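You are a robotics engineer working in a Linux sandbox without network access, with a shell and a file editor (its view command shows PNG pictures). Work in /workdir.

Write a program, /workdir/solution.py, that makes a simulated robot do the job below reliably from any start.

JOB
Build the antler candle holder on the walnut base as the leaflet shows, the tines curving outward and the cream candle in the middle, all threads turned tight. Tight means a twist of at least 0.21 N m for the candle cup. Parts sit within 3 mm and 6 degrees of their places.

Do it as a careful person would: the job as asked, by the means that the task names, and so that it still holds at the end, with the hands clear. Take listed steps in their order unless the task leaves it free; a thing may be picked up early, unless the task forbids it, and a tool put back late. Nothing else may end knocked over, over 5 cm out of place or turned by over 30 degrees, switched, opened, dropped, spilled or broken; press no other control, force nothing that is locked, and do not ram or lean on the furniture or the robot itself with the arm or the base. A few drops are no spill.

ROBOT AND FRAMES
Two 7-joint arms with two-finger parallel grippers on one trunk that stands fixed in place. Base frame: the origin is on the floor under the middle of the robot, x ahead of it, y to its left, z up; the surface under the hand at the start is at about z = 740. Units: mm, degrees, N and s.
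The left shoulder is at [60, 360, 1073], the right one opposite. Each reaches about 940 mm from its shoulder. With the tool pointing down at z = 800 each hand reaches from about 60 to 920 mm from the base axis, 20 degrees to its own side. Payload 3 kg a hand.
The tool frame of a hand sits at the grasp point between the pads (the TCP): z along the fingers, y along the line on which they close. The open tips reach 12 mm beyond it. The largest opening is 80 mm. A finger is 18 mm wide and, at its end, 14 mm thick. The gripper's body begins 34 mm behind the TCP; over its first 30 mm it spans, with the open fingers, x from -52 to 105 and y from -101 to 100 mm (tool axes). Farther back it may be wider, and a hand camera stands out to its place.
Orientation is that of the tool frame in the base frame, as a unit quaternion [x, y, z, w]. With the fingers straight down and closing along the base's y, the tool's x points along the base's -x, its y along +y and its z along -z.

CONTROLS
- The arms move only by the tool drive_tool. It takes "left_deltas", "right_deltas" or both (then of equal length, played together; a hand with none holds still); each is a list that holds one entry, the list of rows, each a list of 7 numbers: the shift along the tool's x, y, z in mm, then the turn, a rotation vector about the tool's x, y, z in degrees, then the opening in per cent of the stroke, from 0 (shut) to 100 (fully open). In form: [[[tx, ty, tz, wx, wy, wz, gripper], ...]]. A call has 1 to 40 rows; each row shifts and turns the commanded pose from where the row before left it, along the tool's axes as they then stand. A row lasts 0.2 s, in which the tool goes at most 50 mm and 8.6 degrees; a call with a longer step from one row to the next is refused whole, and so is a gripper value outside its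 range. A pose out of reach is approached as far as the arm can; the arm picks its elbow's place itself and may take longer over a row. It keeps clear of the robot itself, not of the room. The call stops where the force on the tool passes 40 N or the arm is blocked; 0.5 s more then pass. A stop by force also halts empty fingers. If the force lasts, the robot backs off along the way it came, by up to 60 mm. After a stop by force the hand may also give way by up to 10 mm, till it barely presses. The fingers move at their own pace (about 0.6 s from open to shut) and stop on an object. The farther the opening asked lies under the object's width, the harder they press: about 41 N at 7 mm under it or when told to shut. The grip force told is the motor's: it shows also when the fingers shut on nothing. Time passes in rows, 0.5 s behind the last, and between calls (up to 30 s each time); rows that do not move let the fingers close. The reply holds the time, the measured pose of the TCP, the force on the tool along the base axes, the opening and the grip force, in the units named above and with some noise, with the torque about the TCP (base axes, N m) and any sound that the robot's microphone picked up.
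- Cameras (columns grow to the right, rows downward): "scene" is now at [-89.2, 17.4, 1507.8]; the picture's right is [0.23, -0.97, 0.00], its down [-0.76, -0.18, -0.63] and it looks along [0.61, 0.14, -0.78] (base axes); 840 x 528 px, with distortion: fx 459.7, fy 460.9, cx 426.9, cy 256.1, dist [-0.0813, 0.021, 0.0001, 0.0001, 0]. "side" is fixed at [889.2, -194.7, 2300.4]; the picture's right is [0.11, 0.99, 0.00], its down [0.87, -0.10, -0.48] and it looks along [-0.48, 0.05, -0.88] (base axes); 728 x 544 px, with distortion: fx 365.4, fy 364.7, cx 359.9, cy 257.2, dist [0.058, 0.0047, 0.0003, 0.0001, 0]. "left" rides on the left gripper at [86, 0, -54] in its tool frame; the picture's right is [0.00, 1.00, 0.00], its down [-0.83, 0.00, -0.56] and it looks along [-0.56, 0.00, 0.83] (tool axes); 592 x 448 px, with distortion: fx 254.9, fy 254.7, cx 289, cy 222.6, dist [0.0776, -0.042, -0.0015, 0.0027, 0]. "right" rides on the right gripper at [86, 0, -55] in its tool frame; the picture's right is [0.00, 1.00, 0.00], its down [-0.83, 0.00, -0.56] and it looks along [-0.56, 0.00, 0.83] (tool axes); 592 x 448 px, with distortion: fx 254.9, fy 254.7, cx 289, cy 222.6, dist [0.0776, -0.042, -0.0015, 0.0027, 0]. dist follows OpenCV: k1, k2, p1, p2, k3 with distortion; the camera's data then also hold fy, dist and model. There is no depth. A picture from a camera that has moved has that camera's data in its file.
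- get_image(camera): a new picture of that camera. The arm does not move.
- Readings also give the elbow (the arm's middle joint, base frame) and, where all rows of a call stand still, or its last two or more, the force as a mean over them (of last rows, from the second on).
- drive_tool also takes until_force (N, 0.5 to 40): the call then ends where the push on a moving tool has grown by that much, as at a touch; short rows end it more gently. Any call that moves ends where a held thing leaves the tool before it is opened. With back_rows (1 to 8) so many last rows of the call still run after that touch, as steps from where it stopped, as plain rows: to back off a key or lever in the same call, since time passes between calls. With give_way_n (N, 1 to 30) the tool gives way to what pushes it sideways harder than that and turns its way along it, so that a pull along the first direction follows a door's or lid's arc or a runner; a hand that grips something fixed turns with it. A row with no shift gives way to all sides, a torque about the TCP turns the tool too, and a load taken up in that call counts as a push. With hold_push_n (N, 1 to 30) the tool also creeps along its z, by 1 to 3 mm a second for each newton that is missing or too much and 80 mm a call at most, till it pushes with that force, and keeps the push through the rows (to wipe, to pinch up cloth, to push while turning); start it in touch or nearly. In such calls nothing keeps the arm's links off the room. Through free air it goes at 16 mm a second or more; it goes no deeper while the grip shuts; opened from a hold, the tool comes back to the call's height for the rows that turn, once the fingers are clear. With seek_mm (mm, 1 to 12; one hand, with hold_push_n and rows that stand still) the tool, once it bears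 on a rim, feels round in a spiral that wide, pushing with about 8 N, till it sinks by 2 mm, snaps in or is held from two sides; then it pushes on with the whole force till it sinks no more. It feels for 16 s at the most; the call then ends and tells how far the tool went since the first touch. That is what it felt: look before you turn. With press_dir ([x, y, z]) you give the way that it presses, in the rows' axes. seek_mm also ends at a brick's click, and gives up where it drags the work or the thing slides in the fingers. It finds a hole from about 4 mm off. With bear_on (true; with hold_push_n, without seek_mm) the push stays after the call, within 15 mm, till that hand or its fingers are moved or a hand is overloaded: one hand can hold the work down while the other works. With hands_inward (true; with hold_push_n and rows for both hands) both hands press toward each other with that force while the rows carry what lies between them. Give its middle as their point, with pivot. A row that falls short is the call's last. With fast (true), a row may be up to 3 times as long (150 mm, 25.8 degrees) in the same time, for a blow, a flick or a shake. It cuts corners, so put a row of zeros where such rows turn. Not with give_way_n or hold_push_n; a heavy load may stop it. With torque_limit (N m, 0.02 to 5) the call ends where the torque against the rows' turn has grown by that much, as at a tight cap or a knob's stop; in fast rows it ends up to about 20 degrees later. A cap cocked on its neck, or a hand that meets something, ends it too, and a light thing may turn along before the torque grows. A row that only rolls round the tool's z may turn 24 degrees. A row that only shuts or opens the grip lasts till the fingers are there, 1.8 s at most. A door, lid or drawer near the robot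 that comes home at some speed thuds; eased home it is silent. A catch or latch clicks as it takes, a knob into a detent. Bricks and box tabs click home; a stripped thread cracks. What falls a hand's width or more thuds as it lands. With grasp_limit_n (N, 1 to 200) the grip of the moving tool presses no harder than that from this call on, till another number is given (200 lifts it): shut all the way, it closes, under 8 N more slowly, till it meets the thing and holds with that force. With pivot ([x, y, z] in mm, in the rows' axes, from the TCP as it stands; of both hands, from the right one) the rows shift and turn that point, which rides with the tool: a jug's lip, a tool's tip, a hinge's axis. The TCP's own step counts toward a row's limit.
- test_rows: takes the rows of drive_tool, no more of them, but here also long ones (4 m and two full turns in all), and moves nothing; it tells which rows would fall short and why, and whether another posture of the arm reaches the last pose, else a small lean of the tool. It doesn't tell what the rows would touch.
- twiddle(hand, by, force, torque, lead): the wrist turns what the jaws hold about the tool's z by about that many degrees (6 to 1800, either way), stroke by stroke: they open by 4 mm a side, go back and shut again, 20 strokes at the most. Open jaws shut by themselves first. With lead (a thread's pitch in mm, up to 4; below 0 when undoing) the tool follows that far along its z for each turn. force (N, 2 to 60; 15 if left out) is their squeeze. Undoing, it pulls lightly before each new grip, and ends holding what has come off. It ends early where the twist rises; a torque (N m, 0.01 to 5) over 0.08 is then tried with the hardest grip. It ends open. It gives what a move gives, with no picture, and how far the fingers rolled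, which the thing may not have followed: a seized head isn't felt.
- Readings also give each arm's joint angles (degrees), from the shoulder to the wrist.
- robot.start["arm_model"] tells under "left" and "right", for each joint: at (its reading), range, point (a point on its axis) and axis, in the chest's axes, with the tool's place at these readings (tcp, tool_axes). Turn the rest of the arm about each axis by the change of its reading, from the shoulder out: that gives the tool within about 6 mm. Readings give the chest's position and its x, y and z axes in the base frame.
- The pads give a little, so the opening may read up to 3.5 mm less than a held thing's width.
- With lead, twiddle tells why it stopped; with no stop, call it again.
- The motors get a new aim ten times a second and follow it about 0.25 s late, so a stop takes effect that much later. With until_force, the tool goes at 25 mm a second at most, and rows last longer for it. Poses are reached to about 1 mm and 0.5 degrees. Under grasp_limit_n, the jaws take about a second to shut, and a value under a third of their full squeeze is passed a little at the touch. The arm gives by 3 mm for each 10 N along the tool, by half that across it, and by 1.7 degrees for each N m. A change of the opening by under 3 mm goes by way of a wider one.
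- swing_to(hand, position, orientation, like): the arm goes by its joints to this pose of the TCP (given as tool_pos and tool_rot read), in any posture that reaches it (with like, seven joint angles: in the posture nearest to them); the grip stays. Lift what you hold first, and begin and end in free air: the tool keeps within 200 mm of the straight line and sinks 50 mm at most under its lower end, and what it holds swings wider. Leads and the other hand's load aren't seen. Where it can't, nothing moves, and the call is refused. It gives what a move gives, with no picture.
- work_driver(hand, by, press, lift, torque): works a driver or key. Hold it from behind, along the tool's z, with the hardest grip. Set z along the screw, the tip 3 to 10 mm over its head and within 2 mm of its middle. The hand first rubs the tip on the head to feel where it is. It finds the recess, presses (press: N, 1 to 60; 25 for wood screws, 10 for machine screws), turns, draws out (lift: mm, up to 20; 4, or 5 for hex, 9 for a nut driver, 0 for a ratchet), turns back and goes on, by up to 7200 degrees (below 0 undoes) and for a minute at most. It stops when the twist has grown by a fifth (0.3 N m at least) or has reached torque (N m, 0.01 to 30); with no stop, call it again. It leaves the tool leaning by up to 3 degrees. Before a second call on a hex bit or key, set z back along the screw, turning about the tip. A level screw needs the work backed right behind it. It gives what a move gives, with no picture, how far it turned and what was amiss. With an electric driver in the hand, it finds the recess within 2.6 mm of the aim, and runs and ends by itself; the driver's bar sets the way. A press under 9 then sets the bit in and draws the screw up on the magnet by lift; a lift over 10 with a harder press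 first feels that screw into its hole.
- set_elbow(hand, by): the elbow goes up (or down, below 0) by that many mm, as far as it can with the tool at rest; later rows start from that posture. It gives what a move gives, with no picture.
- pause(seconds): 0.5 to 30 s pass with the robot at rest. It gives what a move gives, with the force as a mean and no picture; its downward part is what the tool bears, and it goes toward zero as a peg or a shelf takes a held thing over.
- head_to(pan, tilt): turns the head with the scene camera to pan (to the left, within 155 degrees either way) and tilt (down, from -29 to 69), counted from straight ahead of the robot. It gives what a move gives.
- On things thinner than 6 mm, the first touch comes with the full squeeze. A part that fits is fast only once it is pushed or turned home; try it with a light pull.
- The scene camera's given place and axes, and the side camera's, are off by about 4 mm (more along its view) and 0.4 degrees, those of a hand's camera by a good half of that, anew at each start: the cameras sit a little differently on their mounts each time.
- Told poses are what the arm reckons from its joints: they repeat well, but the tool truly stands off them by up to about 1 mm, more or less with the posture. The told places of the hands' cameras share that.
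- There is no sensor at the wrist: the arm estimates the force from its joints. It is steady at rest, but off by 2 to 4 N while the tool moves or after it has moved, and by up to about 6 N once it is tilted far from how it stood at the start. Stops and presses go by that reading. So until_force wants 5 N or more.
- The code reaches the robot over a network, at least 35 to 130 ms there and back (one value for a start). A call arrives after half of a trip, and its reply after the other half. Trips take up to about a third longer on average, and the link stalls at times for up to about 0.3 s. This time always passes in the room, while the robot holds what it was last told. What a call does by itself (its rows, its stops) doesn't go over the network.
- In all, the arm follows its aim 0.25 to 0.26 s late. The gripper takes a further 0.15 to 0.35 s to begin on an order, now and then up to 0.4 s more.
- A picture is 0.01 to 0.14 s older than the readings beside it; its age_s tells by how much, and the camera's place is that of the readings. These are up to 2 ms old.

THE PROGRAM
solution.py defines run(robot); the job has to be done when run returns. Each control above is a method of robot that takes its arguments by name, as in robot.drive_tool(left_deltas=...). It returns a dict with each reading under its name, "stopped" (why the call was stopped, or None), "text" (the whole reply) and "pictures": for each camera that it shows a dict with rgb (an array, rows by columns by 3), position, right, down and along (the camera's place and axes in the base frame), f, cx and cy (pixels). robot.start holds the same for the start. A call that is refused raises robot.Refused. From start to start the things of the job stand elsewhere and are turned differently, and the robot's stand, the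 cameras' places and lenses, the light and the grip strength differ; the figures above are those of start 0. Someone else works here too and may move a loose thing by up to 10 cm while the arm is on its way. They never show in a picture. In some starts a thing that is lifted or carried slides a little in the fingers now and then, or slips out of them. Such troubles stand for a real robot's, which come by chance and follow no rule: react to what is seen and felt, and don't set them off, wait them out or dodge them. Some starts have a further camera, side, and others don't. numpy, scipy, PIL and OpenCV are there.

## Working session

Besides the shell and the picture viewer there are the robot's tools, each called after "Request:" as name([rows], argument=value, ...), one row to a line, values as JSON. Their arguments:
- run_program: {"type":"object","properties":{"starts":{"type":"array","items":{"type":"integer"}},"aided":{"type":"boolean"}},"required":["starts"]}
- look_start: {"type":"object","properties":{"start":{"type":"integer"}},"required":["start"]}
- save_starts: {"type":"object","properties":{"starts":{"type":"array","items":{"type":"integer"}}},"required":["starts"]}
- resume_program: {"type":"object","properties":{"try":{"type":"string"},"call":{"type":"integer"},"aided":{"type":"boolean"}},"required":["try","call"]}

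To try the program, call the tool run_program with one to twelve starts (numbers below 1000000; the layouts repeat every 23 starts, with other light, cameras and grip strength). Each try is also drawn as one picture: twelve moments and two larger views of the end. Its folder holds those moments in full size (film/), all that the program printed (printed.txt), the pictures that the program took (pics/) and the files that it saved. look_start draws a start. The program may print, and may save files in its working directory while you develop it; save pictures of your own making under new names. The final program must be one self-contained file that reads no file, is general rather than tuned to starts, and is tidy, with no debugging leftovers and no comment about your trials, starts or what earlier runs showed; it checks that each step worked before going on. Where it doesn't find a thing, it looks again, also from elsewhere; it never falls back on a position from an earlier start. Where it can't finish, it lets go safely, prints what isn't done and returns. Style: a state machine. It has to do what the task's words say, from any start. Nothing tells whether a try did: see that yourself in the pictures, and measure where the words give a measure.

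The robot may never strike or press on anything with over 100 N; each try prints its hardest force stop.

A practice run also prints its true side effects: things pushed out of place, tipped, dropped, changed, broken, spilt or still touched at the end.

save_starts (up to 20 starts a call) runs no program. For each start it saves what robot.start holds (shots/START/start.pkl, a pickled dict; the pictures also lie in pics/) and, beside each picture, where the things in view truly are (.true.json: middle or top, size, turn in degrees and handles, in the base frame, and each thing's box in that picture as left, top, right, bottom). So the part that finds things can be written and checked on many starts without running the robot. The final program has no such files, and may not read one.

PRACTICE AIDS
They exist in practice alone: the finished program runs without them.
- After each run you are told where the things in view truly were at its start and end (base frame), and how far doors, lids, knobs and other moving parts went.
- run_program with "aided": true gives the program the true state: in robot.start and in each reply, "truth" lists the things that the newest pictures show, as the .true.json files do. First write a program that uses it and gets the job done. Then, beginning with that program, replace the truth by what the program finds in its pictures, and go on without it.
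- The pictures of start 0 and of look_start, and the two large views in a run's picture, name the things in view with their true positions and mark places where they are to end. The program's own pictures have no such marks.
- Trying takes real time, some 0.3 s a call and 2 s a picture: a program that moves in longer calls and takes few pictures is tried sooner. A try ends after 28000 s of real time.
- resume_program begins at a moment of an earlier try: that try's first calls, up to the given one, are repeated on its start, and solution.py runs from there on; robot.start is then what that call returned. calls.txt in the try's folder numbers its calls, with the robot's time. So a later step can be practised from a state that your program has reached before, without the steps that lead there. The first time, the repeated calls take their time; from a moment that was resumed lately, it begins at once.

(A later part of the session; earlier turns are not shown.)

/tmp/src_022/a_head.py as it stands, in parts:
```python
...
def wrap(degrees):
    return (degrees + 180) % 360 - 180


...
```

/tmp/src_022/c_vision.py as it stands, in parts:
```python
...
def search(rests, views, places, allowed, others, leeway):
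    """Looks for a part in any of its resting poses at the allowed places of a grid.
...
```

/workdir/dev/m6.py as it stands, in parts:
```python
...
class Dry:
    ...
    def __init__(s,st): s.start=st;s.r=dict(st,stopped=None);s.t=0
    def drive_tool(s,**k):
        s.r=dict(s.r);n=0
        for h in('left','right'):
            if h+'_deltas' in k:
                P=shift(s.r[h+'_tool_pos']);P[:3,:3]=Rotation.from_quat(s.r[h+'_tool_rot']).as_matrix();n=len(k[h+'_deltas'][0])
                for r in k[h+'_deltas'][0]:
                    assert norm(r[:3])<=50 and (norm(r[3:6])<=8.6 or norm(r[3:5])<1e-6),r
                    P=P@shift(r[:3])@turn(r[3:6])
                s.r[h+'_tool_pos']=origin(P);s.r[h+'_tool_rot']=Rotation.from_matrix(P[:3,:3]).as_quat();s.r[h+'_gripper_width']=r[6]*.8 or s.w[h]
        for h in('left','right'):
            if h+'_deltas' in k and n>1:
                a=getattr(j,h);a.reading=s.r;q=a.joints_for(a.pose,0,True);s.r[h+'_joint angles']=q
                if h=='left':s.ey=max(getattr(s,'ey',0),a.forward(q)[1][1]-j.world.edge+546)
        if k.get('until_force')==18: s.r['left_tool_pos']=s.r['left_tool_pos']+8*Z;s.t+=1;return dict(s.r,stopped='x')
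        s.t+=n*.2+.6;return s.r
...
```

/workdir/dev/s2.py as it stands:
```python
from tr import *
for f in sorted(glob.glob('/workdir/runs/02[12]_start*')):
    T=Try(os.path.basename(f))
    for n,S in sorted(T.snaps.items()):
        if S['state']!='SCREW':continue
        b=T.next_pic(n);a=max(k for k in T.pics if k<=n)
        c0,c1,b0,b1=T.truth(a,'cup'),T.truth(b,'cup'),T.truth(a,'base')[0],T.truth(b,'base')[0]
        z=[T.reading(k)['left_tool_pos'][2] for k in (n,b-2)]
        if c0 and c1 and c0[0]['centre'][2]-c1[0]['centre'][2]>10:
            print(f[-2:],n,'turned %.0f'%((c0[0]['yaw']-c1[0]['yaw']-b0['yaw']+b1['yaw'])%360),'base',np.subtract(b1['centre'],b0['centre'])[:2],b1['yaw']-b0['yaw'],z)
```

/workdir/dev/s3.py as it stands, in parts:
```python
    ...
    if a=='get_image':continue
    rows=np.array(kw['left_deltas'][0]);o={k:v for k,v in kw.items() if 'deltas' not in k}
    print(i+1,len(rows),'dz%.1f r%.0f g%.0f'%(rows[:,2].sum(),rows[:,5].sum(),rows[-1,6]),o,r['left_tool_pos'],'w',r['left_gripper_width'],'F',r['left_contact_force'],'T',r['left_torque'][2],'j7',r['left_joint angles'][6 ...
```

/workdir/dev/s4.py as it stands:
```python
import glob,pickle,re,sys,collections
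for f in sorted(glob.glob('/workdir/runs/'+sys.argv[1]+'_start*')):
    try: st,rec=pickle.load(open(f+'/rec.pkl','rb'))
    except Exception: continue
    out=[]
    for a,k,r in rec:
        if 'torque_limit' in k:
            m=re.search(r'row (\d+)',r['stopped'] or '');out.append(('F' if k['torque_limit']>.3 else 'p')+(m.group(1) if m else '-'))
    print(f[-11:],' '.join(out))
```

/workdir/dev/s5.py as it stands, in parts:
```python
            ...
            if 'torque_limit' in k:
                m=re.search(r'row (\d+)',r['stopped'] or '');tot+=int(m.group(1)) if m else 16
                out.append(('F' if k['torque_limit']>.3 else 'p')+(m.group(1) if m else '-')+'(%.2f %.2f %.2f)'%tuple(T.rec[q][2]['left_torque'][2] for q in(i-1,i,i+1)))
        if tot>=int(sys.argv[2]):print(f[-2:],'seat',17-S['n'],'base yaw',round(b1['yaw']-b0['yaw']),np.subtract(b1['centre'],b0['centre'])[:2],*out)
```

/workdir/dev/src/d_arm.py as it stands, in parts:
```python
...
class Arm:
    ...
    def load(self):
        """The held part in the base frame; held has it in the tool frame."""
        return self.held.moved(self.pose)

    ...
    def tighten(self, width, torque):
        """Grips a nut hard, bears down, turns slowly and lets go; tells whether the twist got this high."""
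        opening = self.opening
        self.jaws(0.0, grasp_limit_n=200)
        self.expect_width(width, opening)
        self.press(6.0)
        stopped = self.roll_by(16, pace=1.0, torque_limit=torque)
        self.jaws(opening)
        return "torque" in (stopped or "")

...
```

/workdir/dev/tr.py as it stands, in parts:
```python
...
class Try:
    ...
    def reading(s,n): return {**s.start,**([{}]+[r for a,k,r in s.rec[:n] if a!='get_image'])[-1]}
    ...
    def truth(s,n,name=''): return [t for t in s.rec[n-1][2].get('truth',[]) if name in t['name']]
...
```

Request:
run_program(starts=[90,91,92,93,95,96,97,98,100,101,107,110], aided=true)

```text
start 90: the program ran to its end; ended at 1972 s after 926 calls; force stops 0; side effects: none; picture: runs/023_start90/film.png
truly, at the start (base frame, mm): walnut base middle [662.0, 238.0, 797.0], turned -111.0 degrees; knobbly antler crown middle [880.0, -58.0, 753.0], turned -176.0 degrees; antler sleeve middle [639.0, -18.0, 757.0], turned 145.0 degrees; drip pan middle [563.0, -1.0, 745.0], turned -139.0 degrees; candle middle [661.0, 448.0, 783.0], turned 91.0 degrees; antler sleeve middle [481.0, 33.0, 757.0], turned 96.0 degrees; drip pan middle [343.0, -16.0, 745.0], turned 48.0 degrees; candle middle [591.0, 447.0, 783.0], turned 91.0 degrees; antler sleeve middle [809.0, 7.0, 757.0], turned -101.0 degrees; drip pan middle [469.0, 193.0, 745.0], turned 47.0 degrees; candle middle [620.0, 601.0, 778.0], turned 123.0 degrees; antler tine middle [382.0, 365.0, 746.0], turned 142.0 degrees; antler tine middle [360.0, 490.0, 746.0], turned -113.0 degrees; antler tine middle [735.0, 653.0, 746.0], turned 95.0 degrees; antler tine middle [898.0, 568.0, 746.0], turned -34.0 degrees; candle cup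 middle [824.0, 531.0, 756.0], turned 1.0 degrees
truly, at the end (base frame, mm): walnut base middle [662.0, 237.0, 797.0], turned -112.0 degrees; knobbly antler crown middle [662.0, 236.0, 793.0], turned 83.0 degrees; antler sleeve middle [626.0, 144.0, 797.0], turned 93.0 degrees; drip pan middle [625.0, 143.0, 819.0], turned -157.0 degrees; candle middle [661.0, 448.0, 783.0], turned 91.0 degrees; antler sleeve middle [699.0, 329.0, 797.0], turned -152.0 degrees; drip pan middle [662.0, 237.0, 845.0], turned -66.0 degrees; candle middle [591.0, 447.0, 783.0], turned 91.0 degrees; antler sleeve middle [663.0, 236.0, 823.0], turned -33.0 degrees; drip pan middle [700.0, 329.0, 819.0], turned -169.0 degrees; candle middle [620.0, 601.0, 778.0], turned 123.0 degrees; antler tine middle [679.0, 176.0, 809.0], turned -111.0 degrees; antler tine middle [607.0, 204.0, 809.0], turned 69.0 degrees; antler tine middle [735.0, 653.0, 746.0], turned 95.0 degrees; antler tine middle [898.0, 568.0, 746.0], turned -34.0 degrees; candle cup middle [700.0, 329.0, 833.0], turned 53.0 degrees
FORCED
call 70 CHECK: forced
call 132 CHECK: forced
call 222 CHECK: forced
call 369 CHECK: forced
call 518 SCREW: forced
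call 762 PICK: the tine is not where it was
call 840 PICK: the tine is not where it was
Not done: tine, tine, red candle, red candle, cream candle
real 4088

start 91: the program ran to its end; ended at 1574 s after 873 calls; force stops 0; side effects: none; picture: runs/023_start91/film.png
truly, at the start (base frame, mm): walnut base middle [612.0, 192.0, 797.0], turned -93.0 degrees; knobbly antler crown middle [815.0, -141.0, 753.0], turned -123.0 degrees; antler sleeve middle [551.0, -81.0, 757.0], turned -71.0 degrees; drip pan middle [637.0, -147.0, 745.0], turned -120.0 degrees; candle middle [659.0, 433.0, 783.0], turned 93.0 degrees; antler sleeve middle [661.0, -68.0, 757.0], turned -22.0 degrees; drip pan middle [452.0, 213.0, 745.0], turned 28.0 degrees; candle middle [590.0, 429.0, 783.0], turned 93.0 degrees; antler sleeve middle [441.0, 41.0, 757.0], turned 172.0 degrees; drip pan middle [420.0, -160.0, 745.0], turned -179.0 degrees; candle middle [729.0, 437.0, 783.0], turned 93.0 degrees; antler tine middle [515.0, 443.0, 746.0], turned 119.0 degrees; antler tine middle [382.0, 388.0, 746.0], turned 160.0 degrees; antler tine middle [774.0, 211.0, 746.0], turned -65.0 degrees; antler tine middle [857.0, 504.0, 746.0], turned 38.0 degrees; candle cup middle [726.0, 352.0, 756.0], turned -79.0 degrees
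truly, at the end (base frame, mm): walnut base middle [612.0, 192.0, 797.0], turned -95.0 degrees; knobbly antler crown middle [613.0, 193.0, 793.0], turned -160.0 degrees; antler sleeve middle [604.0, 93.0, 797.0], turned -105.0 degrees; drip pan middle [604.0, 92.0, 819.0], turned -35.0 degrees; candle middle [621.0, 291.0, 870.0], turned 92.0 degrees; antler sleeve middle [621.0, 291.0, 797.0], turned -59.0 degrees; drip pan middle [621.0, 292.0, 819.0], turned -80.0 degrees; candle middle [613.0, 192.0, 896.0], turned -103.0 degrees; antler sleeve middle [612.0, 192.0, 823.0], turned -32.0 degrees; drip pan middle [612.0, 192.0, 845.0], turned -9.0 degrees; candle middle [604.0, 92.0, 870.0], turned 83.0 degrees; antler tine middle [655.0, 239.0, 809.0], turned -95.0 degrees; antler tine middle [569.0, 146.0, 809.0], turned 84.0 degrees; antler tine middle [647.0, 140.0, 809.0], turned -93.0 degrees; antler tine middle [578.0, 245.0, 809.0], turned 86.0 degrees; candle cup middle [612.0, 192.0, 859.0], turned -2.0 degrees
FORCED
call 48 CHECK: forced
call 106 CHECK: forced
call 171 CHECK: forced
call 307 CHECK: forced
call 433 SCREW: forced
call 753 CHECK: forced
call 803 CHECK: forced
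All done.
real 2929

start 92: the program ran to its end; ended at 1211 s after 705 calls; force stops 0; side effects: none; picture: runs/023_start92/film.png
truly, at the start (base frame, mm): walnut base middle [624.0, 117.0, 797.0], turned -90.0 degrees; knobbly antler crown middle [744.0, -186.0, 753.0], turned 103.0 degrees; antler sleeve middle [761.0, 120.0, 757.0], turned -1.0 degrees; drip pan middle [540.0, -114.0, 745.0], turned -68.0 degrees; candle middle [669.0, 370.0, 783.0], turned 90.0 degrees; antler sleeve middle [866.0, -157.0, 757.0], turned 159.0 degrees; drip pan middle [353.0, -5.0, 745.0], turned 91.0 degrees; candle middle [599.0, 370.0, 783.0], turned 90.0 degrees; antler sleeve middle [543.0, -212.0, 757.0], turned -150.0 degrees; drip pan middle [498.0, 72.0, 745.0], turned 77.0 degrees; candle middle [923.0, 381.0, 778.0], turned 170.0 degrees; antler tine middle [486.0, 199.0, 746.0], turned -89.0 degrees; antler tine middle [519.0, 495.0, 746.0], turned -129.0 degrees; antler tine middle [746.0, 249.0, 746.0], turned -127.0 degrees; antler tine middle [803.0, 291.0, 746.0], turned -142.0 degrees; candle cup middle [393.0, 188.0, 756.0], turned -50.0 degrees
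truly, at the end (base frame, mm): walnut base middle [623.0, 118.0, 797.0], turned -91.0 degrees; knobbly antler crown middle [624.0, 118.0, 793.0], turned -119.0 degrees; antler sleeve middle [623.0, 17.0, 797.0], turned -64.0 degrees; drip pan middle [623.0, 18.0, 819.0], turned -69.0 degrees; candle middle [622.0, 18.0, 870.0], turned -92.0 degrees; antler sleeve middle [624.0, 118.0, 823.0], turned -49.0 degrees; drip pan middle [624.0, 118.0, 845.0], turned 73.0 degrees; candle middle [623.0, 118.0, 896.0], turned 86.0 degrees; antler sleeve middle [625.0, 217.0, 797.0], turned 177.0 degrees; drip pan middle [625.0, 218.0, 819.0], turned 60.0 degrees; candle middle [625.0, 218.0, 870.0], turned 99.0 degrees; antler tine middle [662.0, 68.0, 809.0], turned -89.0 degrees; antler tine middle [663.0, 167.0, 809.0], turned -90.0 degrees; antler tine middle [584.0, 68.0, 809.0], turned 90.0 degrees; antler tine middle [585.0, 168.0, 809.0], turned 89.0 degrees; candle cup middle [623.0, 118.0, 859.0], turned -156.0 degrees
call 19 PICK: the crown is not where it was
All done.
real 2260

start 93: the program ran to its end; ended at 1474 s after 867 calls; force stops 0; side effects: none; picture: runs/023_start93/film.png
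truly, at the start (base frame, mm): walnut base middle [611.0, 105.0, 797.0], turned -90.0 degrees; knobbly antler crown middle [664.0, -183.0, 753.0], turned -119.0 degrees; antler sleeve middle [701.0, -32.0, 757.0], turned 78.0 degrees; drip pan middle [474.0, 181.0, 745.0], turned 73.0 degrees; candle middle [679.0, 383.0, 783.0], turned 85.0 degrees; antler sleeve middle [755.0, -4.0, 757.0], turned 69.0 degrees; drip pan middle [450.0, -149.0, 745.0], turned 24.0 degrees; candle middle [609.0, 389.0, 783.0], turned 85.0 degrees; antler sleeve middle [716.0, 58.0, 757.0], turned 129.0 degrees; drip pan middle [906.0, -179.0, 745.0], turned 23.0 degrees; candle middle [748.0, 377.0, 783.0], turned 85.0 degrees; antler tine middle [607.0, 319.0, 746.0], turned 66.0 degrees; antler tine middle [389.0, 232.0, 746.0], turned 175.0 degrees; antler tine middle [712.0, 465.0, 793.0], turned -180.0 degrees; antler tine middle [811.0, 490.0, 746.0], turned 35.0 degrees; candle cup middle [391.0, 319.0, 756.0], turned -137.0 degrees
truly, at the end (base frame, mm): walnut base middle [612.0, 107.0, 797.0], turned -91.0 degrees; knobbly antler crown middle [612.0, 106.0, 793.0], turned 102.0 degrees; antler sleeve middle [613.0, 206.0, 797.0], turned 28.0 degrees; drip pan middle [611.0, 7.0, 819.0], turned 52.0 degrees; candle middle [613.0, 207.0, 870.0], turned -99.0 degrees; antler sleeve middle [612.0, 107.0, 823.0], turned 69.0 degrees; drip pan middle [613.0, 207.0, 819.0], turned 7.0 degrees; candle middle [612.0, 107.0, 896.0], turned 91.0 degrees; antler sleeve middle [611.0, 7.0, 797.0], turned -24.0 degrees; drip pan middle [613.0, 107.0, 845.0], turned -175.0 degrees; candle middle [611.0, 7.0, 870.0], turned -94.0 degrees; antler tine middle [574.0, 157.0, 809.0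], turned 90.0 degrees; antler tine middle [573.0, 57.0, 809.0], turned 90.0 degrees; antler tine middle [651.0, 56.0, 809.0], turned -91.0 degrees; antler tine middle [652.0, 156.0, 809.0], turned -92.0 degrees; candle cup middle [612.0, 107.0, 859.0], turned 84.0 degrees
FORCED
call 48 CHECK: forced
call 117 CHECK: forced
call 181 CHECK: forced
call 345 CHECK: forced
call 467 SCREW: forced
call 748 CHECK: forced
call 795 CHECK: forced
All done.
real 2780

start 95: the program ran to its end; ended at 1497 s after 883 calls; force stops 0; side effects: none; picture: runs/023_start95/film.png
truly, at the start (base frame, mm): walnut base middle [624.0, 117.0, 797.0], turned -90.0 degrees; knobbly antler crown middle [632.0, -181.0, 753.0], turned -26.0 degrees; antler sleeve middle [512.0, 17.0, 757.0], turned -47.0 degrees; drip pan middle [488.0, -91.0, 745.0], turned -134.0 degrees; candle middle [616.0, 334.0, 783.0], turned 90.0 degrees; antler sleeve middle [746.0, -24.0, 757.0], turned -48.0 degrees; drip pan middle [800.0, -137.0, 745.0], turned -104.0 degrees; candle middle [546.0, 334.0, 783.0], turned 90.0 degrees; antler sleeve middle [717.0, -210.0, 757.0], turned -113.0 degrees; drip pan middle [697.0, -102.0, 745.0], turned 168.0 degrees; candle middle [741.0, 277.0, 778.0], turned -160.0 degrees; antler tine middle [459.0, 477.0, 746.0], turned -101.0 degrees; antler tine middle [530.0, 243.0, 746.0], turned -144.0 degrees; antler tine middle [864.0, 428.0, 746.0], turned -51.0 degrees; antler tine middle [726.0, 497.0, 746.0], turned -11.0 degrees; candle cup middle [765.0, 118.0, 756.0], turned -73.0 degrees
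truly, at the end (base frame, mm): walnut base middle [623.0, 118.0, 797.0], turned -91.0 degrees; knobbly antler crown middle [623.0, 118.0, 793.0], turned 74.0 degrees; antler sleeve middle [621.0, 18.0, 797.0], turned 131.0 degrees; drip pan middle [622.0, 18.0, 819.0], turned 45.0 degrees; candle middle [621.0, 18.0, 870.0], turned 62.0 degrees; antler sleeve middle [625.0, 217.0, 797.0], turned -81.0 degrees; drip pan middle [623.0, 118.0, 845.0], turned -18.0 degrees; candle middle [623.0, 118.0, 896.0], turned 69.0 degrees; antler sleeve middle [623.0, 118.0, 823.0], turned 154.0 degrees; drip pan middle [624.0, 218.0, 819.0], turned 107.0 degrees; candle middle [625.0, 218.0, 870.0], turned 15.0 degrees; antler tine middle [663.0, 167.0, 809.0], turned -90.0 degrees; antler tine middle [583.0, 69.0, 809.0], turned 89.0 degrees; antler tine middle [585.0, 168.0, 809.0], turned 90.0 degrees; antler tine middle [661.0, 67.0, 809.0], turned -90.0 degrees; candle cup middle [621.0, 18.0, 833.0], turned 59.0 degrees
FORCED
call 31 CHECK: forced
call 96 CHECK: forced
call 180 CHECK: forced
call 325 CHECK: forced
call 450 SCREW: forced
call 761 CHECK: forced
call 811 CHECK: forced
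All done.
real 2844

start 96: the program ran to its end; ended at 1232 s after 661 calls; force stops 0; side effects: none; picture: runs/023_start96/film.png
truly, at the start (base frame, mm): walnut base middle [678.0, 142.0, 797.0], turned -90.0 degrees; knobbly antler crown middle [802.0, 0.0, 753.0], turned -63.0 degrees; antler sleeve middle [509.0, -89.0, 757.0], turned -175.0 degrees; drip pan middle [520.0, 81.0, 745.0], turned 141.0 degrees; candle middle [704.0, 344.0, 783.0], turned 93.0 degrees; antler sleeve middle [853.0, -231.0, 757.0], turned -75.0 degrees; drip pan middle [452.0, -241.0, 745.0], turned -113.0 degrees; candle middle [634.0, 339.0, 783.0], turned 93.0 degrees; antler sleeve middle [716.0, -57.0, 757.0], turned -137.0 degrees; drip pan middle [621.0, -170.0, 745.0], turned -20.0 degrees; candle middle [745.0, 488.0, 778.0], turned 45.0 degrees; antler tine middle [498.0, 197.0, 746.0], turned -73.0 degrees; antler tine middle [531.0, 167.0, 746.0], turned 90.0 degrees; antler tine middle [830.0, 327.0, 755.0], turned 133.0 degrees; antler tine middle [902.0, 417.0, 746.0], turned -7.0 degrees; candle cup middle [529.0, 275.0, 756.0], turned 80.0 degrees
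truly, at the end (base frame, mm): walnut base middle [678.0, 142.0, 797.0], turned -90.0 degrees; knobbly antler crown middle [678.0, 141.0, 793.0], turned -157.0 degrees; antler sleeve middle [678.0, 42.0, 797.0], turned -161.0 degrees; drip pan middle [678.0, 242.0, 819.0], turned -26.0 degrees; candle middle [678.0, 42.0, 870.0], turned -101.0 degrees; antler sleeve middle [678.0, 142.0, 823.0], turned 74.0 degrees; drip pan middle [677.0, 41.0, 819.0], turned 65.0 degrees; candle middle [678.0, 142.0, 896.0], turned -149.0 degrees; antler sleeve middle [678.0, 241.0, 797.0], turned 31.0 degrees; drip pan middle [678.0, 141.0, 845.0], turned 105.0 degrees; candle middle [678.0, 242.0, 870.0], turned 154.0 degrees; antler tine middle [639.0, 91.0, 809.0], turned 91.0 degrees; antler tine middle [717.0, 92.0, 809.0], turned -90.0 degrees; antler tine middle [639.0, 191.0, 809.0], turned 91.0 degrees; antler tine middle [717.0, 192.0, 809.0], turned -90.0 degrees; candle cup middle [678.0, 242.0, 833.0], turned -139.0 degrees
All done.
real 2334

start 97: the program ran to its end; ended at 1315 s after 722 calls; force stops 0; side effects: none; picture: runs/023_start97/film.png
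truly, at the start (base frame, mm): walnut base middle [649.0, 142.0, 797.0], turned -91.0 degrees; knobbly antler crown middle [568.0, -83.0, 753.0], turned -104.0 degrees; antler sleeve middle [518.0, -9.0, 757.0], turned 40.0 degrees; drip pan middle [440.0, 157.0, 745.0], turned -153.0 degrees; candle middle [603.0, 346.0, 783.0], turned 90.0 degrees; antler sleeve middle [789.0, 126.0, 757.0], turned 71.0 degrees; drip pan middle [452.0, -222.0, 745.0], turned 57.0 degrees; candle middle [533.0, 346.0, 783.0], turned 90.0 degrees; antler sleeve middle [754.0, -177.0, 757.0], turned -169.0 degrees; drip pan middle [656.0, -127.0, 745.0], turned 57.0 degrees; candle middle [791.0, 416.0, 778.0], turned -160.0 degrees; antler tine middle [547.0, 125.0, 746.0], turned -36.0 degrees; antler tine middle [470.0, 351.0, 746.0], turned -17.0 degrees; antler tine middle [877.0, 408.0, 746.0], turned 156.0 degrees; antler tine middle [796.0, 525.0, 746.0], turned 36.0 degrees; candle cup middle [748.0, 206.0, 756.0], turned 122.0 degrees
truly, at the end (base frame, mm): walnut base middle [649.0, 143.0, 797.0], turned -91.0 degrees; knobbly antler crown middle [650.0, 143.0, 793.0], turned 73.0 degrees; antler sleeve middle [647.0, 44.0, 797.0], turned 6.0 degrees; drip pan middle [649.0, 143.0, 845.0], turned -64.0 degrees; candle middle [647.0, 44.0, 870.0], turned -87.0 degrees; antler sleeve middle [652.0, 243.0, 797.0], turned -85.0 degrees; drip pan middle [652.0, 243.0, 819.0], turned 56.0 degrees; candle middle [650.0, 144.0, 896.0], turned 73.0 degrees; antler sleeve middle [650.0, 143.0, 823.0], turned 28.0 degrees; drip pan middle [648.0, 43.0, 819.0], turned -159.0 degrees; candle middle [652.0, 243.0, 870.0], turned 13.0 degrees; antler tine middle [687.0, 93.0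, 809.0], turned -90.0 degrees; antler tine middle [612.0, 194.0, 809.0], turned 89.0 degrees; antler tine middle [610.0, 94.0, 809.0], turned 90.0 degrees; antler tine middle [689.0, 193.0, 809.0], turned -89.0 degrees; candle cup middle [647.0, 43.0, 833.0], turned -71.0 degrees
call 77 PICK: the sleeve is not where it was
All done.
real 2646

start 98: the program ran to its end; ended at 1381 s after 733 calls; force stops 0; side effects: none; picture: runs/023_start98/film.png
truly, at the start (base frame, mm): walnut base middle [646.0, 130.0, 797.0], turned -97.0 degrees; knobbly antler crown middle [726.0, -145.0, 753.0], turned 122.0 degrees; antler sleeve middle [750.0, 102.0, 757.0], turned -8.0 degrees; drip pan middle [486.0, 65.0, 745.0], turned 85.0 degrees; candle middle [565.0, 445.0, 783.0], turned 78.0 degrees; antler sleeve middle [745.0, -75.0, 757.0], turned -178.0 degrees; drip pan middle [374.0, -114.0, 745.0], turned -38.0 degrees; candle middle [497.0, 461.0, 783.0], turned 78.0 degrees; antler sleeve middle [493.0, -104.0, 757.0], turned 5.0 degrees; drip pan middle [826.0, -160.0, 745.0], turned 134.0 degrees; candle middle [633.0, 430.0, 783.0], turned 78.0 degrees; antler tine middle [477.0, 269.0, 746.0], turned -108.0 degrees; antler tine middle [564.0, 133.0, 746.0], turned -171.0 degrees; antler tine middle [864.0, 390.0, 746.0], turned -42.0 degrees; antler tine middle [788.0, 483.0, 746.0], turned 21.0 degrees; candle cup middle [743.0, 323.0, 756.0], turned -132.0 degrees
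truly, at the end (base frame, mm): walnut base middle [647.0, 131.0, 797.0], turned -99.0 degrees; knobbly antler crown middle [647.0, 131.0, 793.0], turned 107.0 degrees; antler sleeve middle [662.0, 230.0, 797.0], turned -61.0 degrees; drip pan middle [632.0, 32.0, 819.0], turned 60.0 degrees; candle middle [662.0, 230.0, 870.0], turned -145.0 degrees; antler sleeve middle [647.0, 131.0, 823.0], turned -9.0 degrees; drip pan middle [662.0, 230.0, 819.0], turned 145.0 degrees; candle middle [647.0, 132.0, 896.0], turned -145.0 degrees; antler sleeve middle [632.0, 33.0, 797.0], turned -151.0 degrees; drip pan middle [647.0, 131.0, 845.0], turned -50.0 degrees; candle middle [632.0, 32.0, 870.0], turned -117.0 degrees; antler tine middle [678.0, 76.0, 809.0], turned -98.0 degrees; antler tine middle [616.0, 186.0, 809.0], turned 81.0 degrees; antler tine middle [693.0, 174.0, 809.0], turned -100.0 degrees; antler tine middle [601.0, 88.0, 809.0], turned 81.0 degrees; candle cup middle [632.0, 32.0, 833.0], turned 147.0 degrees
call 234 MOUNT: the cup slipped out of the fingers
call 312 PICK: the cup is not where it was
All done.
real 2598

start 100: the program ran to its end; ended at 1567 s after 929 calls; force stops 0; side effects: none; picture: runs/023_start100/film.png
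truly, at the start (base frame, mm): walnut base middle [581.0, 246.0, 797.0], turned 174.0 degrees; knobbly antler crown middle [684.0, -25.0, 753.0], turned -58.0 degrees; antler sleeve middle [557.0, -170.0, 757.0], turned -69.0 degrees; drip pan middle [651.0, -164.0, 745.0], turned 44.0 degrees; candle middle [700.0, 365.0, 783.0], turned 87.0 degrees; antler sleeve middle [853.0, -180.0, 757.0], turned -107.0 degrees; drip pan middle [578.0, -259.0, 745.0], turned -109.0 degrees; candle middle [630.0, 368.0, 783.0], turned 87.0 degrees; antler sleeve middle [814.0, 144.0, 757.0], turned -68.0 degrees; drip pan middle [821.0, -18.0, 745.0], turned 128.0 degrees; candle middle [770.0, 362.0, 783.0], turned 87.0 degrees; antler tine middle [610.0, 526.0, 746.0], turned -113.0 degrees; antler tine middle [631.0, 104.0, 746.0], turned 70.0 degrees; antler tine middle [876.0, 451.0, 746.0], turned 12.0 degrees; antler tine middle [798.0, 271.0, 746.0], turned 86.0 degrees; candle cup middle [596.0, 16.0, 756.0], turned -81.0 degrees
truly, at the end (base frame, mm): walnut base middle [581.0, 245.0, 797.0], turned 173.0 degrees; knobbly antler crown middle [582.0, 245.0, 793.0], turned -160.0 degrees; antler sleeve middle [681.0, 232.0, 797.0], turned 166.0 degrees; drip pan middle [680.0, 232.0, 819.0], turned 159.0 degrees; candle middle [681.0, 233.0, 870.0], turned -15.0 degrees; antler sleeve middle [582.0, 245.0, 823.0], turned -45.0 degrees; drip pan middle [482.0, 258.0, 819.0], turned 7.0 degrees; candle middle [582.0, 246.0, 896.0], turned -56.0 degrees; antler sleeve middle [483.0, 258.0, 797.0], turned 163.0 degrees; drip pan middle [582.0, 245.0, 845.0], turned -47.0 degrees; candle middle [483.0, 258.0, 870.0], turned -5.0 degrees; antler tine middle [537.0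, 290.0, 809.0], turned -6.0 degrees; antler tine middle [636.0, 277.0, 809.0], turned -7.0 degrees; antler tine middle [527.0, 213.0, 809.0], turned 172.0 degrees; antler tine middle [626.0, 200.0, 809.0], turned 174.0 degrees; candle cup middle [681.0, 232.0, 833.0], turned 163.0 degrees
FORCED
call 32 CHECK: forced
call 95 CHECK: forced
call 183 CHECK: forced
call 237 PICK: the pan slipped out of the fingers
call 362 CHECK: forced
call 483 SCREW: forced
call 810 CHECK: forced
call 859 CHECK: forced
All done.
real 3028

start 101: the program ran to its end; ended at 1107 s after 602 calls; force stops 0; side effects: none; picture: runs/023_start101/film.png
truly, at the start (base frame, mm): walnut base middle [646.0, 104.0, 797.0], turned -89.0 degrees; knobbly antler crown middle [688.0, -108.0, 753.0], turned -13.0 degrees; antler sleeve middle [514.0, -206.0, 757.0], turned -115.0 degrees; drip pan middle [434.0, 107.0, 745.0], turned 145.0 degrees; candle middle [669.0, 370.0, 783.0], turned 90.0 degrees; antler sleeve middle [378.0, 28.0, 757.0], turned -110.0 degrees; drip pan middle [613.0, -89.0, 745.0], turned 84.0 degrees; candle middle [599.0, 370.0, 783.0], turned 90.0 degrees; antler sleeve middle [769.0, 143.0, 757.0], turned 121.0 degrees; drip pan middle [464.0, 0.0, 745.0], turned -131.0 degrees; candle middle [840.0, 495.0, 778.0], turned 30.0 degrees; antler tine middle [512.0, 411.0, 746.0], turned -155.0 degrees; antler tine middle [760.0, 226.0, 746.0], turned -61.0 degrees; antler tine middle [698.0, 439.0, 793.0], turned 0.0 degrees; antler tine middle [722.0, 500.0, 746.0], turned 17.0 degrees; candle cup middle [479.0, 288.0, 756.0], turned 29.0 degrees
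truly, at the end (base frame, mm): walnut base middle [647.0, 105.0, 797.0], turned -89.0 degrees; knobbly antler crown middle [647.0, 105.0, 793.0], turned -144.0 degrees; antler sleeve middle [645.0, 205.0, 797.0], turned 98.0 degrees; drip pan middle [647.0, 105.0, 845.0], turned -49.0 degrees; candle middle [649.0, 5.0, 870.0], turned 97.0 degrees; antler sleeve middle [647.0, 105.0, 823.0], turned 74.0 degrees; drip pan middle [649.0, 5.0, 819.0], turned -128.0 degrees; candle middle [647.0, 105.0, 896.0], turned 87.0 degrees; antler sleeve middle [649.0, 5.0, 797.0], turned -29.0 degrees; drip pan middle [646.0, 205.0, 819.0], turned -146.0 degrees; candle middle [646.0, 206.0, 870.0], turned 118.0 degrees; antler tine middle [685.0, 156.0, 809.0], turned -89.0 degrees; antler tine middle [609.0, 55.0, 809.0], turned 90.0 degrees; antler tine middle [687.0, 56.0, 809.0], turned -88.0 degrees; antler tine middle [607.0, 155.0, 809.0], turned 89.0 degrees; candle cup middle [647.0, 105.0, 859.0], turned -92.0 degrees
All done.
real 2118

start 107: the program ran to its end; ended at 1337 s after 764 calls; force stops 0; side effects: none; picture: runs/023_start107/film.png
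truly, at the start (base frame, mm): walnut base middle [499.0, 158.0, 797.0], turned 2.0 degrees; knobbly antler crown middle [708.0, 3.0, 753.0], turned 59.0 degrees; antler sleeve middle [498.0, 35.0, 757.0], turned -112.0 degrees; drip pan middle [471.0, -181.0, 745.0], turned 90.0 degrees; candle middle [669.0, 370.0, 783.0], turned 90.0 degrees; antler sleeve middle [711.0, -163.0, 757.0], turned 62.0 degrees; drip pan middle [616.0, -29.0, 745.0], turned 112.0 degrees; candle middle [599.0, 370.0, 783.0], turned 90.0 degrees; antler sleeve middle [488.0, -35.0, 757.0], turned -9.0 degrees; drip pan middle [901.0, -147.0, 745.0], turned 72.0 degrees; candle middle [874.0, 407.0, 778.0], turned -146.0 degrees; antler tine middle [441.0, 283.0, 746.0], turned -136.0 degrees; antler tine middle [579.0, 494.0, 746.0], turned 74.0 degrees; antler tine middle [752.0, 255.0, 746.0], turned 158.0 degrees; antler tine middle [777.0, 470.0, 746.0], turned 61.0 degrees; candle cup middle [698.0, 160.0, 756.0], turned 27.0 degrees
truly, at the end (base frame, mm): walnut base middle [497.0, 157.0, 797.0], turned 1.0 degrees; knobbly antler crown middle [497.0, 158.0, 793.0], turned -50.0 degrees; antler sleeve middle [596.0, 159.0, 797.0], turned 33.0 degrees; drip pan middle [396.0, 156.0, 819.0], turned 0.0 degrees; candle middle [397.0, 155.0, 870.0], turned -4.0 degrees; antler sleeve middle [496.0, 157.0, 823.0], turned 78.0 degrees; drip pan middle [596.0, 159.0, 819.0], turned 16.0 degrees; candle middle [496.0, 157.0, 896.0], turned 7.0 degrees; antler sleeve middle [397.0, 155.0, 797.0], turned 23.0 degrees; drip pan middle [497.0, 157.0, 845.0], turned -35.0 degrees; candle middle [596.0, 159.0, 870.0], turned 167.0 degrees; antler tine middle [445.0, 195.0, 809.0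], turned 2.0 degrees; antler tine middle [547.0, 120.0, 809.0], turned -178.0 degrees; antler tine middle [447.0, 118.0, 809.0], turned -177.0 degrees; antler tine middle [545.0, 197.0, 809.0], turned 3.0 degrees; candle cup middle [597.0, 159.0, 833.0], turned -122.0 degrees
call 72 PICK: the sleeve is not where it was
call 212 MOUNT: the cup slipped out of the fingers
All done.
real 2574

start 110: the program ran to its end; ended at 1382 s after 778 calls; force stops 0; side effects: none; picture: runs/023_start110/film.png
truly, at the start (base frame, mm): walnut base middle [507.0, 102.0, 797.0], turned -177.0 degrees; knobbly antler crown middle [530.0, -210.0, 753.0], turned -159.0 degrees; antler sleeve middle [525.0, 4.0, 757.0], turned -83.0 degrees; drip pan middle [621.0, -163.0, 745.0], turned -117.0 degrees; candle middle [669.0, 370.0, 783.0], turned 90.0 degrees; antler sleeve middle [697.0, 19.0, 757.0], turned 12.0 degrees; drip pan middle [802.0, -208.0, 745.0], turned 178.0 degrees; candle middle [448.0, 372.0, 778.0], turned -171.0 degrees; antler sleeve middle [879.0, -153.0, 757.0], turned -146.0 degrees; drip pan middle [740.0, -107.0, 745.0], turned 69.0 degrees; candle middle [821.0, 369.0, 778.0], turned -26.0 degrees; antler tine middle [594.0, 518.0, 746.0], turned -74.0 degrees; antler tine middle [488.0, 247.0, 746.0], turned -5.0 degrees; antler tine middle [743.0, 482.0, 746.0], turned 63.0 degrees; antler tine middle [920.0, 450.0, 746.0], turned -160.0 degrees; candle cup middle [731.0, 224.0, 756.0], turned -132.0 degrees
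truly, at the end (base frame, mm): walnut base middle [507.0, 102.0, 797.0], turned -178.0 degrees; knobbly antler crown middle [507.0, 102.0, 793.0], turned 109.0 degrees; antler sleeve middle [408.0, 100.0, 797.0], turned -63.0 degrees; drip pan middle [407.0, 99.0, 819.0], turned -56.0 degrees; candle middle [407.0, 99.0, 870.0], turned 2.0 degrees; antler sleeve middle [607.0, 105.0, 797.0], turned -58.0 degrees; drip pan middle [507.0, 102.0, 845.0], turned -165.0 degrees; candle middle [507.0, 102.0, 896.0], turned 104.0 degrees; antler sleeve middle [507.0, 102.0, 823.0], turned 18.0 degrees; drip pan middle [607.0, 105.0, 819.0], turned -21.0 degrees; candle middle [607.0, 105.0, 870.0], turned -117.0 degrees; antler tine middle [456.0, 140.0, 809.0], turned 2.0 degrees; antler tine middle [458.0, 62.0, 809.0], turned -178.0 degrees; antler tine middle [559.0, 65.0, 809.0], turned -177.0 degrees; antler tine middle [555.0, 143.0, 809.0], turned 5.0 degrees; candle cup middle [407.0, 99.0, 833.0], turned 123.0 degrees
call 218 PICK: the cup is not where it was
All done.
real 2615
```

```bash
cd /workdir/dev; cp -r src /tmp/src_023; python s4.py 023; grep -h "seat confidence" ../runs/023_*/log.txt | awk '{k=$4$5; if(!(k in m)||$3<m[k])m[k]=$3; n[k]++; if($3<0.45)l[k]++} END{for(k in m)print k,m[k],n[k],l[k]}'; sed -i "s/02\[12\]_start/023_start/" s2.py; python s2.py | cut -c1-70
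```

```text
23_start100 p2 F3 p3 F3 p10 F3 p2 F3
23_start101 p3 F11 p8 F5 p3 F6
23_start107 p2 F3 p10 F3 p2 F3
23_start110 p3 F- p2 p5 F10 p3 F3
023_start90 p2 F3 p2 F3 p3 F3 p3 F9
023_start91 p3 F5 p4 F10 p5 F3 p- p3 F4
023_start92 p3 F3 p3 F3 p4 F4
023_start93 p8 F4 p3 F7 p3 F3 p3 F3
023_start95 p5 F- p5 p3 F3 p7 F10 p3 F7
023_start96 p3 F12 p2 F3 p7 F8
023_start97 p3 F- p6 p3 F14 p9 F7
023_start98 p3 F3 p3 F3 p4 F6
pan 0.87 36 
crown 0.44 13 1
creamcandle 0.78 11 
cup 0.56 36 
redcandle 0.95 22 
tine 0.47 55 
sleeve 0.00 40 4
00 322 turned 16 base [1. 0.] 0.0 [847.8, 1034.3]
01 283 turned 20 base [0. 0.] 0.0 [873.6, 867.8]
07 298 turned 22 base [ 0. -1.] 0.0 [847.9, 841.8]
10 259 turned 17 base [0. 1.] -1.0 [847.7, 841.3]
90 429 turned 18 base [0. 0.] 0.0 [847.8, 841.9]
91 419 turned 217 base [0. 1.] 0.0 [874.0, 1034.8]
92 326 turned 15 base [0. 0.] 0.0 [874.2, 868.3]
93 453 turned 276 base [-1.  3.] 0.0 [874.4, 1034.9]
95 282 turned 17 base [-1. -1.] 0.0 [847.7, 1034.7]
96 273 turned 13 base [0. 0.] 0.0 [848.1, 841.3]
97 205 turned 15 base [0. 0.] 0.0 [848.5, 839.3]
98 266 turned 17 base [0. 0.] -1.0 [847.9, 842.7]
```

View /workdir/runs/023_start90/film.png

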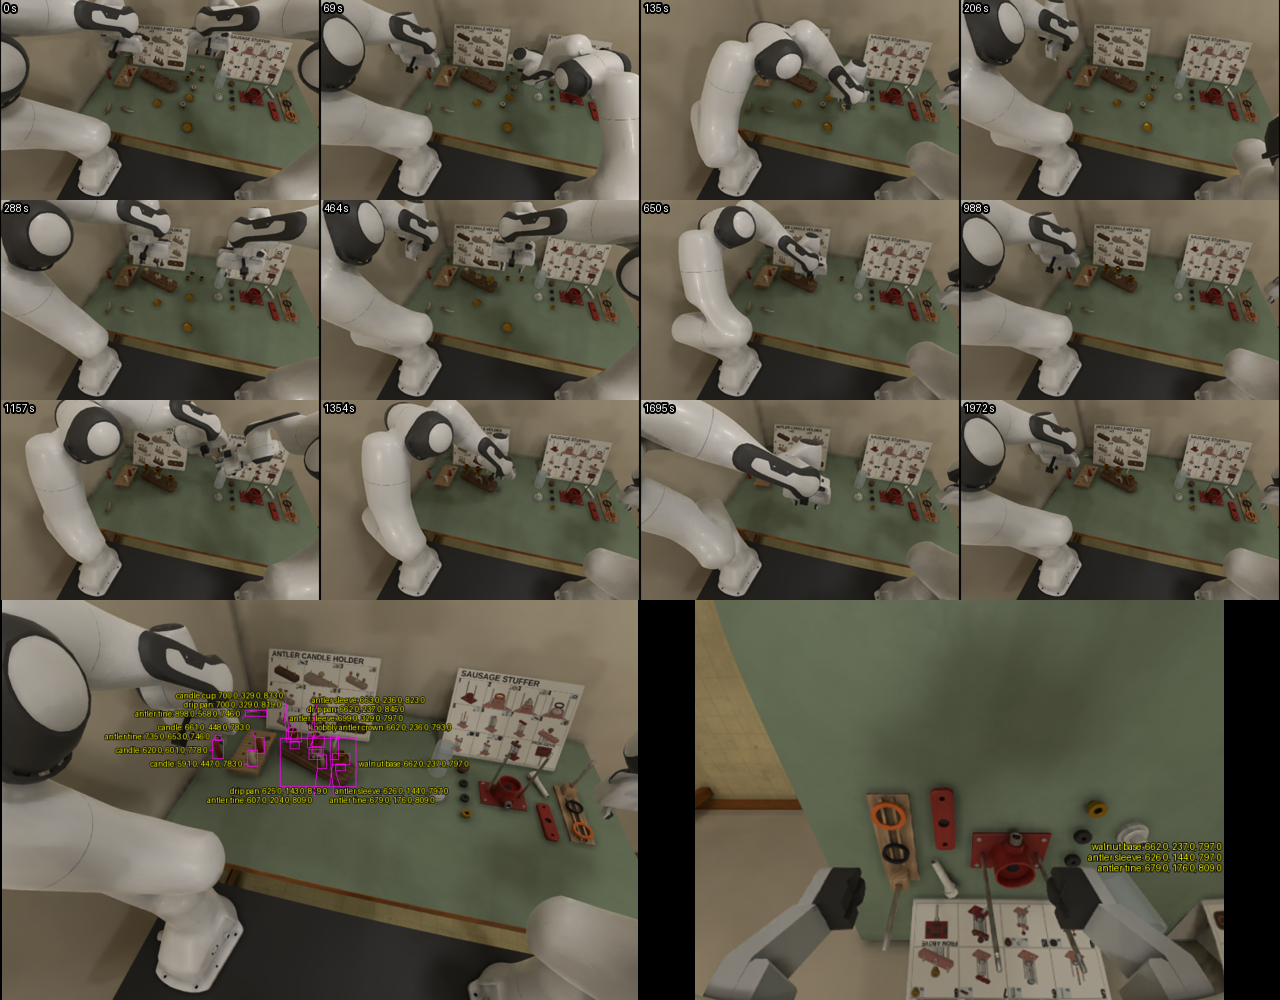

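```bash
cd /workdir/dev; cat > s6.py <<'E'
from tr import *
import re
for f in sorted(glob.glob('/workdir/runs/'+sys.argv[1]+'_start*')):
    T=Try(os.path.basename(f))
    for n,S in sorted(T.snaps.items()):
        if S['state']!='SCREW' or (S.get('m') and S['m']['turned']):continue
        m=min([k for k in T.snaps if k>n]+[len(T.rec)]);y=lambda i:T.truth(i,'base')[0]['yaw']-T.truth(i,'cup')[0]['yaw']
        try:
            if abs(T.truth(n,'cup')[0]['centre'][2]-T.reading(n)['left_tool_pos'][2]+10)>3 or norm(np.subtract(T.truth(n,'cup')[0]['centre'],T.reading(n)['left_tool_pos'])[:2])>5:continue
        except IndexError: continue
        out=[]
        for i in range(n,m):
            a,k,r=T.rec[i]
            if a!='drive_tool':continue
            roll=np.array(k.get('left_deltas',[[[0]*7]])[0])[:,5].sum();ang=wrap(y(i+1)-y(n))
            if roll>200: out=['L %.0f'%ang]
            if 'torque_limit' in k:
                q=re.search(r'row (\d+)',r['stopped'] or '');p=T.rec[i-1][2]
                tr=(Rotation.from_quat(p['left_tool_rot']).inv()*Rotation.from_quat(r['left_tool_rot'])).as_rotvec(degrees=True)[2]
                out.append('| %s%s tool %.1f cup %.0f>%.0f T %.2f>%.2f g%.0f'%('F' if k['torque_limit']>.3 else 'p',q.group(1) if q else '-',tr,wrap(y(i)-y(n)),ang,p['left_torque'][2],r['left_torque'][2],r['left_gripper_force']))
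        print(f[-3:],17-S['n'],*out)
E
python s6.py 023;python s6.py 022
```

```text
100 7 L 15 | p2 tool 0.7 cup 15>16 T 0.13>-0.12 g31 | F3 tool 0.7 cup 16>17 T 0.09>-0.16 g30
101 9 L 15 | p3 tool 0.6 cup 15>16 T 0.06>-0.31 g38 | F6 tool 4.8 cup 16>20 T -0.08>-0.42 g38
107 8 L 13 | p10 tool 8.0 cup 13>20 T 0.33>0.35 g28 | F3 tool 0.3 cup 20>20 T 0.17>0.11 g28
110 7 L 13 | p3 tool 0.9 cup 13>13 T 0.06>-0.02 g22 | F- tool 15.3 cup 12>16 T 0.12>0.46 g22 | p2 tool 0.3 cup 17>17 T 0.24>0.07 g22
t90 8 L 17 | p3 tool 1.0 cup 17>18 T -0.03>0.04 g42 | F3 tool 0.4 cup 17>18 T 0.14>0.03 g42
t91 9 L -93
t92 9 L 10 | p4 tool 2.4 cup 10>12 T 0.02>-0.01 g37 | F4 tool 2.5 cup 12>15 T -0.05>-0.14 g37
t93 9 L -80
t95 7 L 12 | p5 tool 2.6 cup 12>15 T -0.03>-0.28 g30 | F- tool 15.6 cup 15>17 T -0.04>0.07 g30 | p5 tool 3.4 cup 17>17 T -0.10>-0.16 g30
t96 8 L 12 | p2 tool 0.7 cup 12>12 T -0.01>-0.14 g34 | F3 tool 0.8 cup 11>12 T 0.01>-0.09 g34
t97 7 L 11 | p3 tool 0.6 cup 11>12 T 0.06>-0.09 g24 | F- tool 15.7 cup 12>15 T 0.01>0.18 g24 | p6 tool 5.3 cup 15>15 T -0.01>0.15 g24
t98 7 L 14 | p3 tool 1.7 cup 14>16 T -0.19>-0.30 g39 | F3 tool 1.5 cup 16>17 T 0.01>0.06 g39
t69 9 L 20 | F14 tool 12.3 cup 20>26 T 0.09>0.13 g25 | p3 tool 0.5 cup 26>26 T 0.02>-0.07 g24
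t71 8 L 18 | F9 tool 8.3 cup 18>18 T 0.19>0.42 g25 | p10 tool 8.2 cup 18>19 T 0.16>-0.10 g25
t72 7 L 20 | F3 tool 1.3 cup 20>20 T -0.11>-0.02 g24 | p2 tool 0.5 cup 20>20 T -0.08>-0.18 g24
t74 7 L 19 | F16 tool 14.4 cup 19>19 T 0.12>0.08 g22 | p3 tool 0.2 cup 19>19 T 0.12>0.10 g22
t76 9 L 21 | F3 tool 0.5 cup 21>21 T 0.14>-0.07 g30 | p2 tool 0.4 cup 21>21 T 0.16>-0.15 g30
t79 7 L 19 | F12 tool 10.1 cup 19>19 T -0.01>-0.18 g25 | p3 tool 0.4 cup 19>19 T 0.05>-0.06 g24
t81 9 L 21 | F- tool 15.8 cup 21>21 T -0.20>0.06 g29 | p4 tool 1.6 cup 21>22 T 0.03>-0.40 g29
t82 9 L 22 | F3 tool 0.6 cup 22>22 T 0.08>-0.25 g36 | p3 tool 0.7 cup 21>21 T -0.09>-0.22 g37
t83 8 L 20 | F3 tool 0.6 cup 20>21 T 0.26>0.16 g42 | p3 tool 0.4 cup 21>21 T 0.30>0.25 g42
t85 7 L 20 | F3 tool 0.3 cup 20>21 T -0.05>-0.18 g36 | p3 tool 0.5 cup 21>21 T -0.01>-0.12 g36
t86 9 L 20 | F3 tool 0.8 cup 20>22 T -0.13>-0.19 g29 | p2 tool 0.2 cup 22>22 T 0.04>-0.19 g29
t88 7 L 22 | F3 tool 0.5 cup 22>22 T 0.06>-0.16 g27 | p2 tool 0.5 cup 22>22 T 0.07>-0.23 g27
```

```bash
cd /workdir; ls dev/t_*; grep -l -i "twiddle\|twi " runs/*/calls.txt 2>/dev/null; grep -il "crack" runs/*/log.txt runs/*/printed.txt; for r in 004_start0 005_start0 008_start46 009_start46; do echo "-- $r"; head -c 500 runs/$r/printed.txt; done; python - <<'E'
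import pickle
st,rec=pickle.load(open('/workdir/runs/023_start96/rec.pkl','rb'))
print([(r['left_gripper_width'],r['left_gripper_force']) for a,k,r in rec[273:310] if a=='drive_tool' and r['left_gripper_width']<35])
E
```

```text
dev/t_far.py
dev/t_full.py
dev/t_survey.py
dev/t_swing.py
dev/t_wall.py
runs/007_start46/calls.txt
-- 004_start0
drive_tool {} t 2.2 p [399.6, -350.5, 1049.5] F [1.0, 1.5, 0.2] T [-0.1, -0.08, 0.04] w 80.1 0.0 q [13.8, -37.4, -11.8, 156.3, -8.0, 60.8, 8.2] None [] []
drive_tool {} t 3.7 p [599.3, 249.7, 1000.1] F [-1.2, 0.2, -0.2] T [0.25, -0.12, 0.1] w 80.1 0.0 q [-2.2, -1.6, 11.6, 142.9, -25.3, 10.1, 33.2] None [] []
drive_tool {} t 6.2 p [923.1, 255.2, 1022.6] F [0.6, 0.9, 0.8] T [-0.17, 0.14, -0.15] w 80.1 0.1 q [2.1, 57.5, 11.4, 45.4, -15.2, 53.2, 13.0] None [] []
drive_tool {} t 7.8 p [921.0, 188.1, -- 005_start0
drive  t 1.2 p [400.1, 350.2, 999.4] F [0.6, 0.6, 0.7] T [0.05, 0.03, -0.02] w 80.1 0.0  
drive  t 3.8 p [724.8, 95.4, 913.3] F [-1.4, 1.1, -0.3] T [-0.01, -0.18, 0.01] w 45.9 0.0  ['right hand out of reach, approached as far as the arm can: row 8 (row 8: the arm is stretched; short by 6.0 mm and 0.0 degrees)']
drive  t 4.6 p [725.2, 95.4, 910.1] F [0.7, 0.7, 0.2] T [-0.08, 0.01, 0.14] w 45.9 0.0  ['right hand out of reach, approached as far as the arm can: row 1 (row 1: the arm is stretched; sh-- 008_start46
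-- 009_start46
[(30.1, 5.8), (29.3, 8.4), (29.7, 9.9), (29.3, 9.3), (29.7, 10.0), (29.3, 8.1), (29.7, 10.2), (29.3, 9.0), (29.5, 10.1), (29.3, 9.8), (29.9, 5.3), (29.5, 9.2), (29.7, 10.1), (30.1, 6.7), (29.9, 34.0), (29.9, 33.9), (29.7, 34.1), (29.7, 33.7), (29.7, 33.5), (29.7, 33.8)]
```

```bash
cd /workdir; grep -i "twi" runs/007_start46/log.txt | cut -c1-420 | head; ls runs/008_start46 runs/009_start46; grep -c . runs/008_start46/log.txt runs/009_start46/log.txt; grep -i "cup" runs/008_start46/log.txt | head -50 | cut -c1-200
```

```text
33 r twidd {'hand': 'right', 'by': 1800, 'lead': 1.25, 'torque': 0.3, 'force': 15} t 112.4 p [623.8, 17.6, 842.5] F [0.6, 0.8, 0.6] T [-0.1, 0.09, 0.02] w 45.2 0.0 q [ 46  40 -13  96  12  46 118] ['fingers rolled: 990.0', 'strokes: 7']
35 r twidd {'hand': 'right', 'by': 1800, 'lead': 1.25, 'torque': 0.3, 'force': 15} t 177.3 p [618.8, 14.9, 841.1] F [0.6, -1.5, -0.3] T [0.06, -0.06, -0.26] w 0.0 21.0 q [ 18  40  18  97 -15  45 -30] ['fingers rolled: 595.0', 'strokes: 5', 'stopped: the grip shut on nothing']
37 r twidd {'hand': 'right', 'by': 1800, 'lead': 1.25, 'torque': 0.3, 'force': 15} t 179.5 p [618.8, 14.9, 841.1] F [0.5, -1.5, -0.4] T [0.04, -0.07, -0.25] w 0.0 21.2 q [ 18  40  18  97 -15  45 -30] ['fingers rolled: 0.0', 'strokes: 0', 'stopped: the jaws are shut, and hold nothing']
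runs/008_start46:
calls.txt
film
film.png
log.txt
pics
pics.pkl
printed.txt
solution.py

runs/009_start46:
calls.txt
film
film.png
log.txt
pics
pics.pkl
printed.txt
solution.py
runs/008_start46/log.txt:78
runs/009_start46/log.txt:95
```

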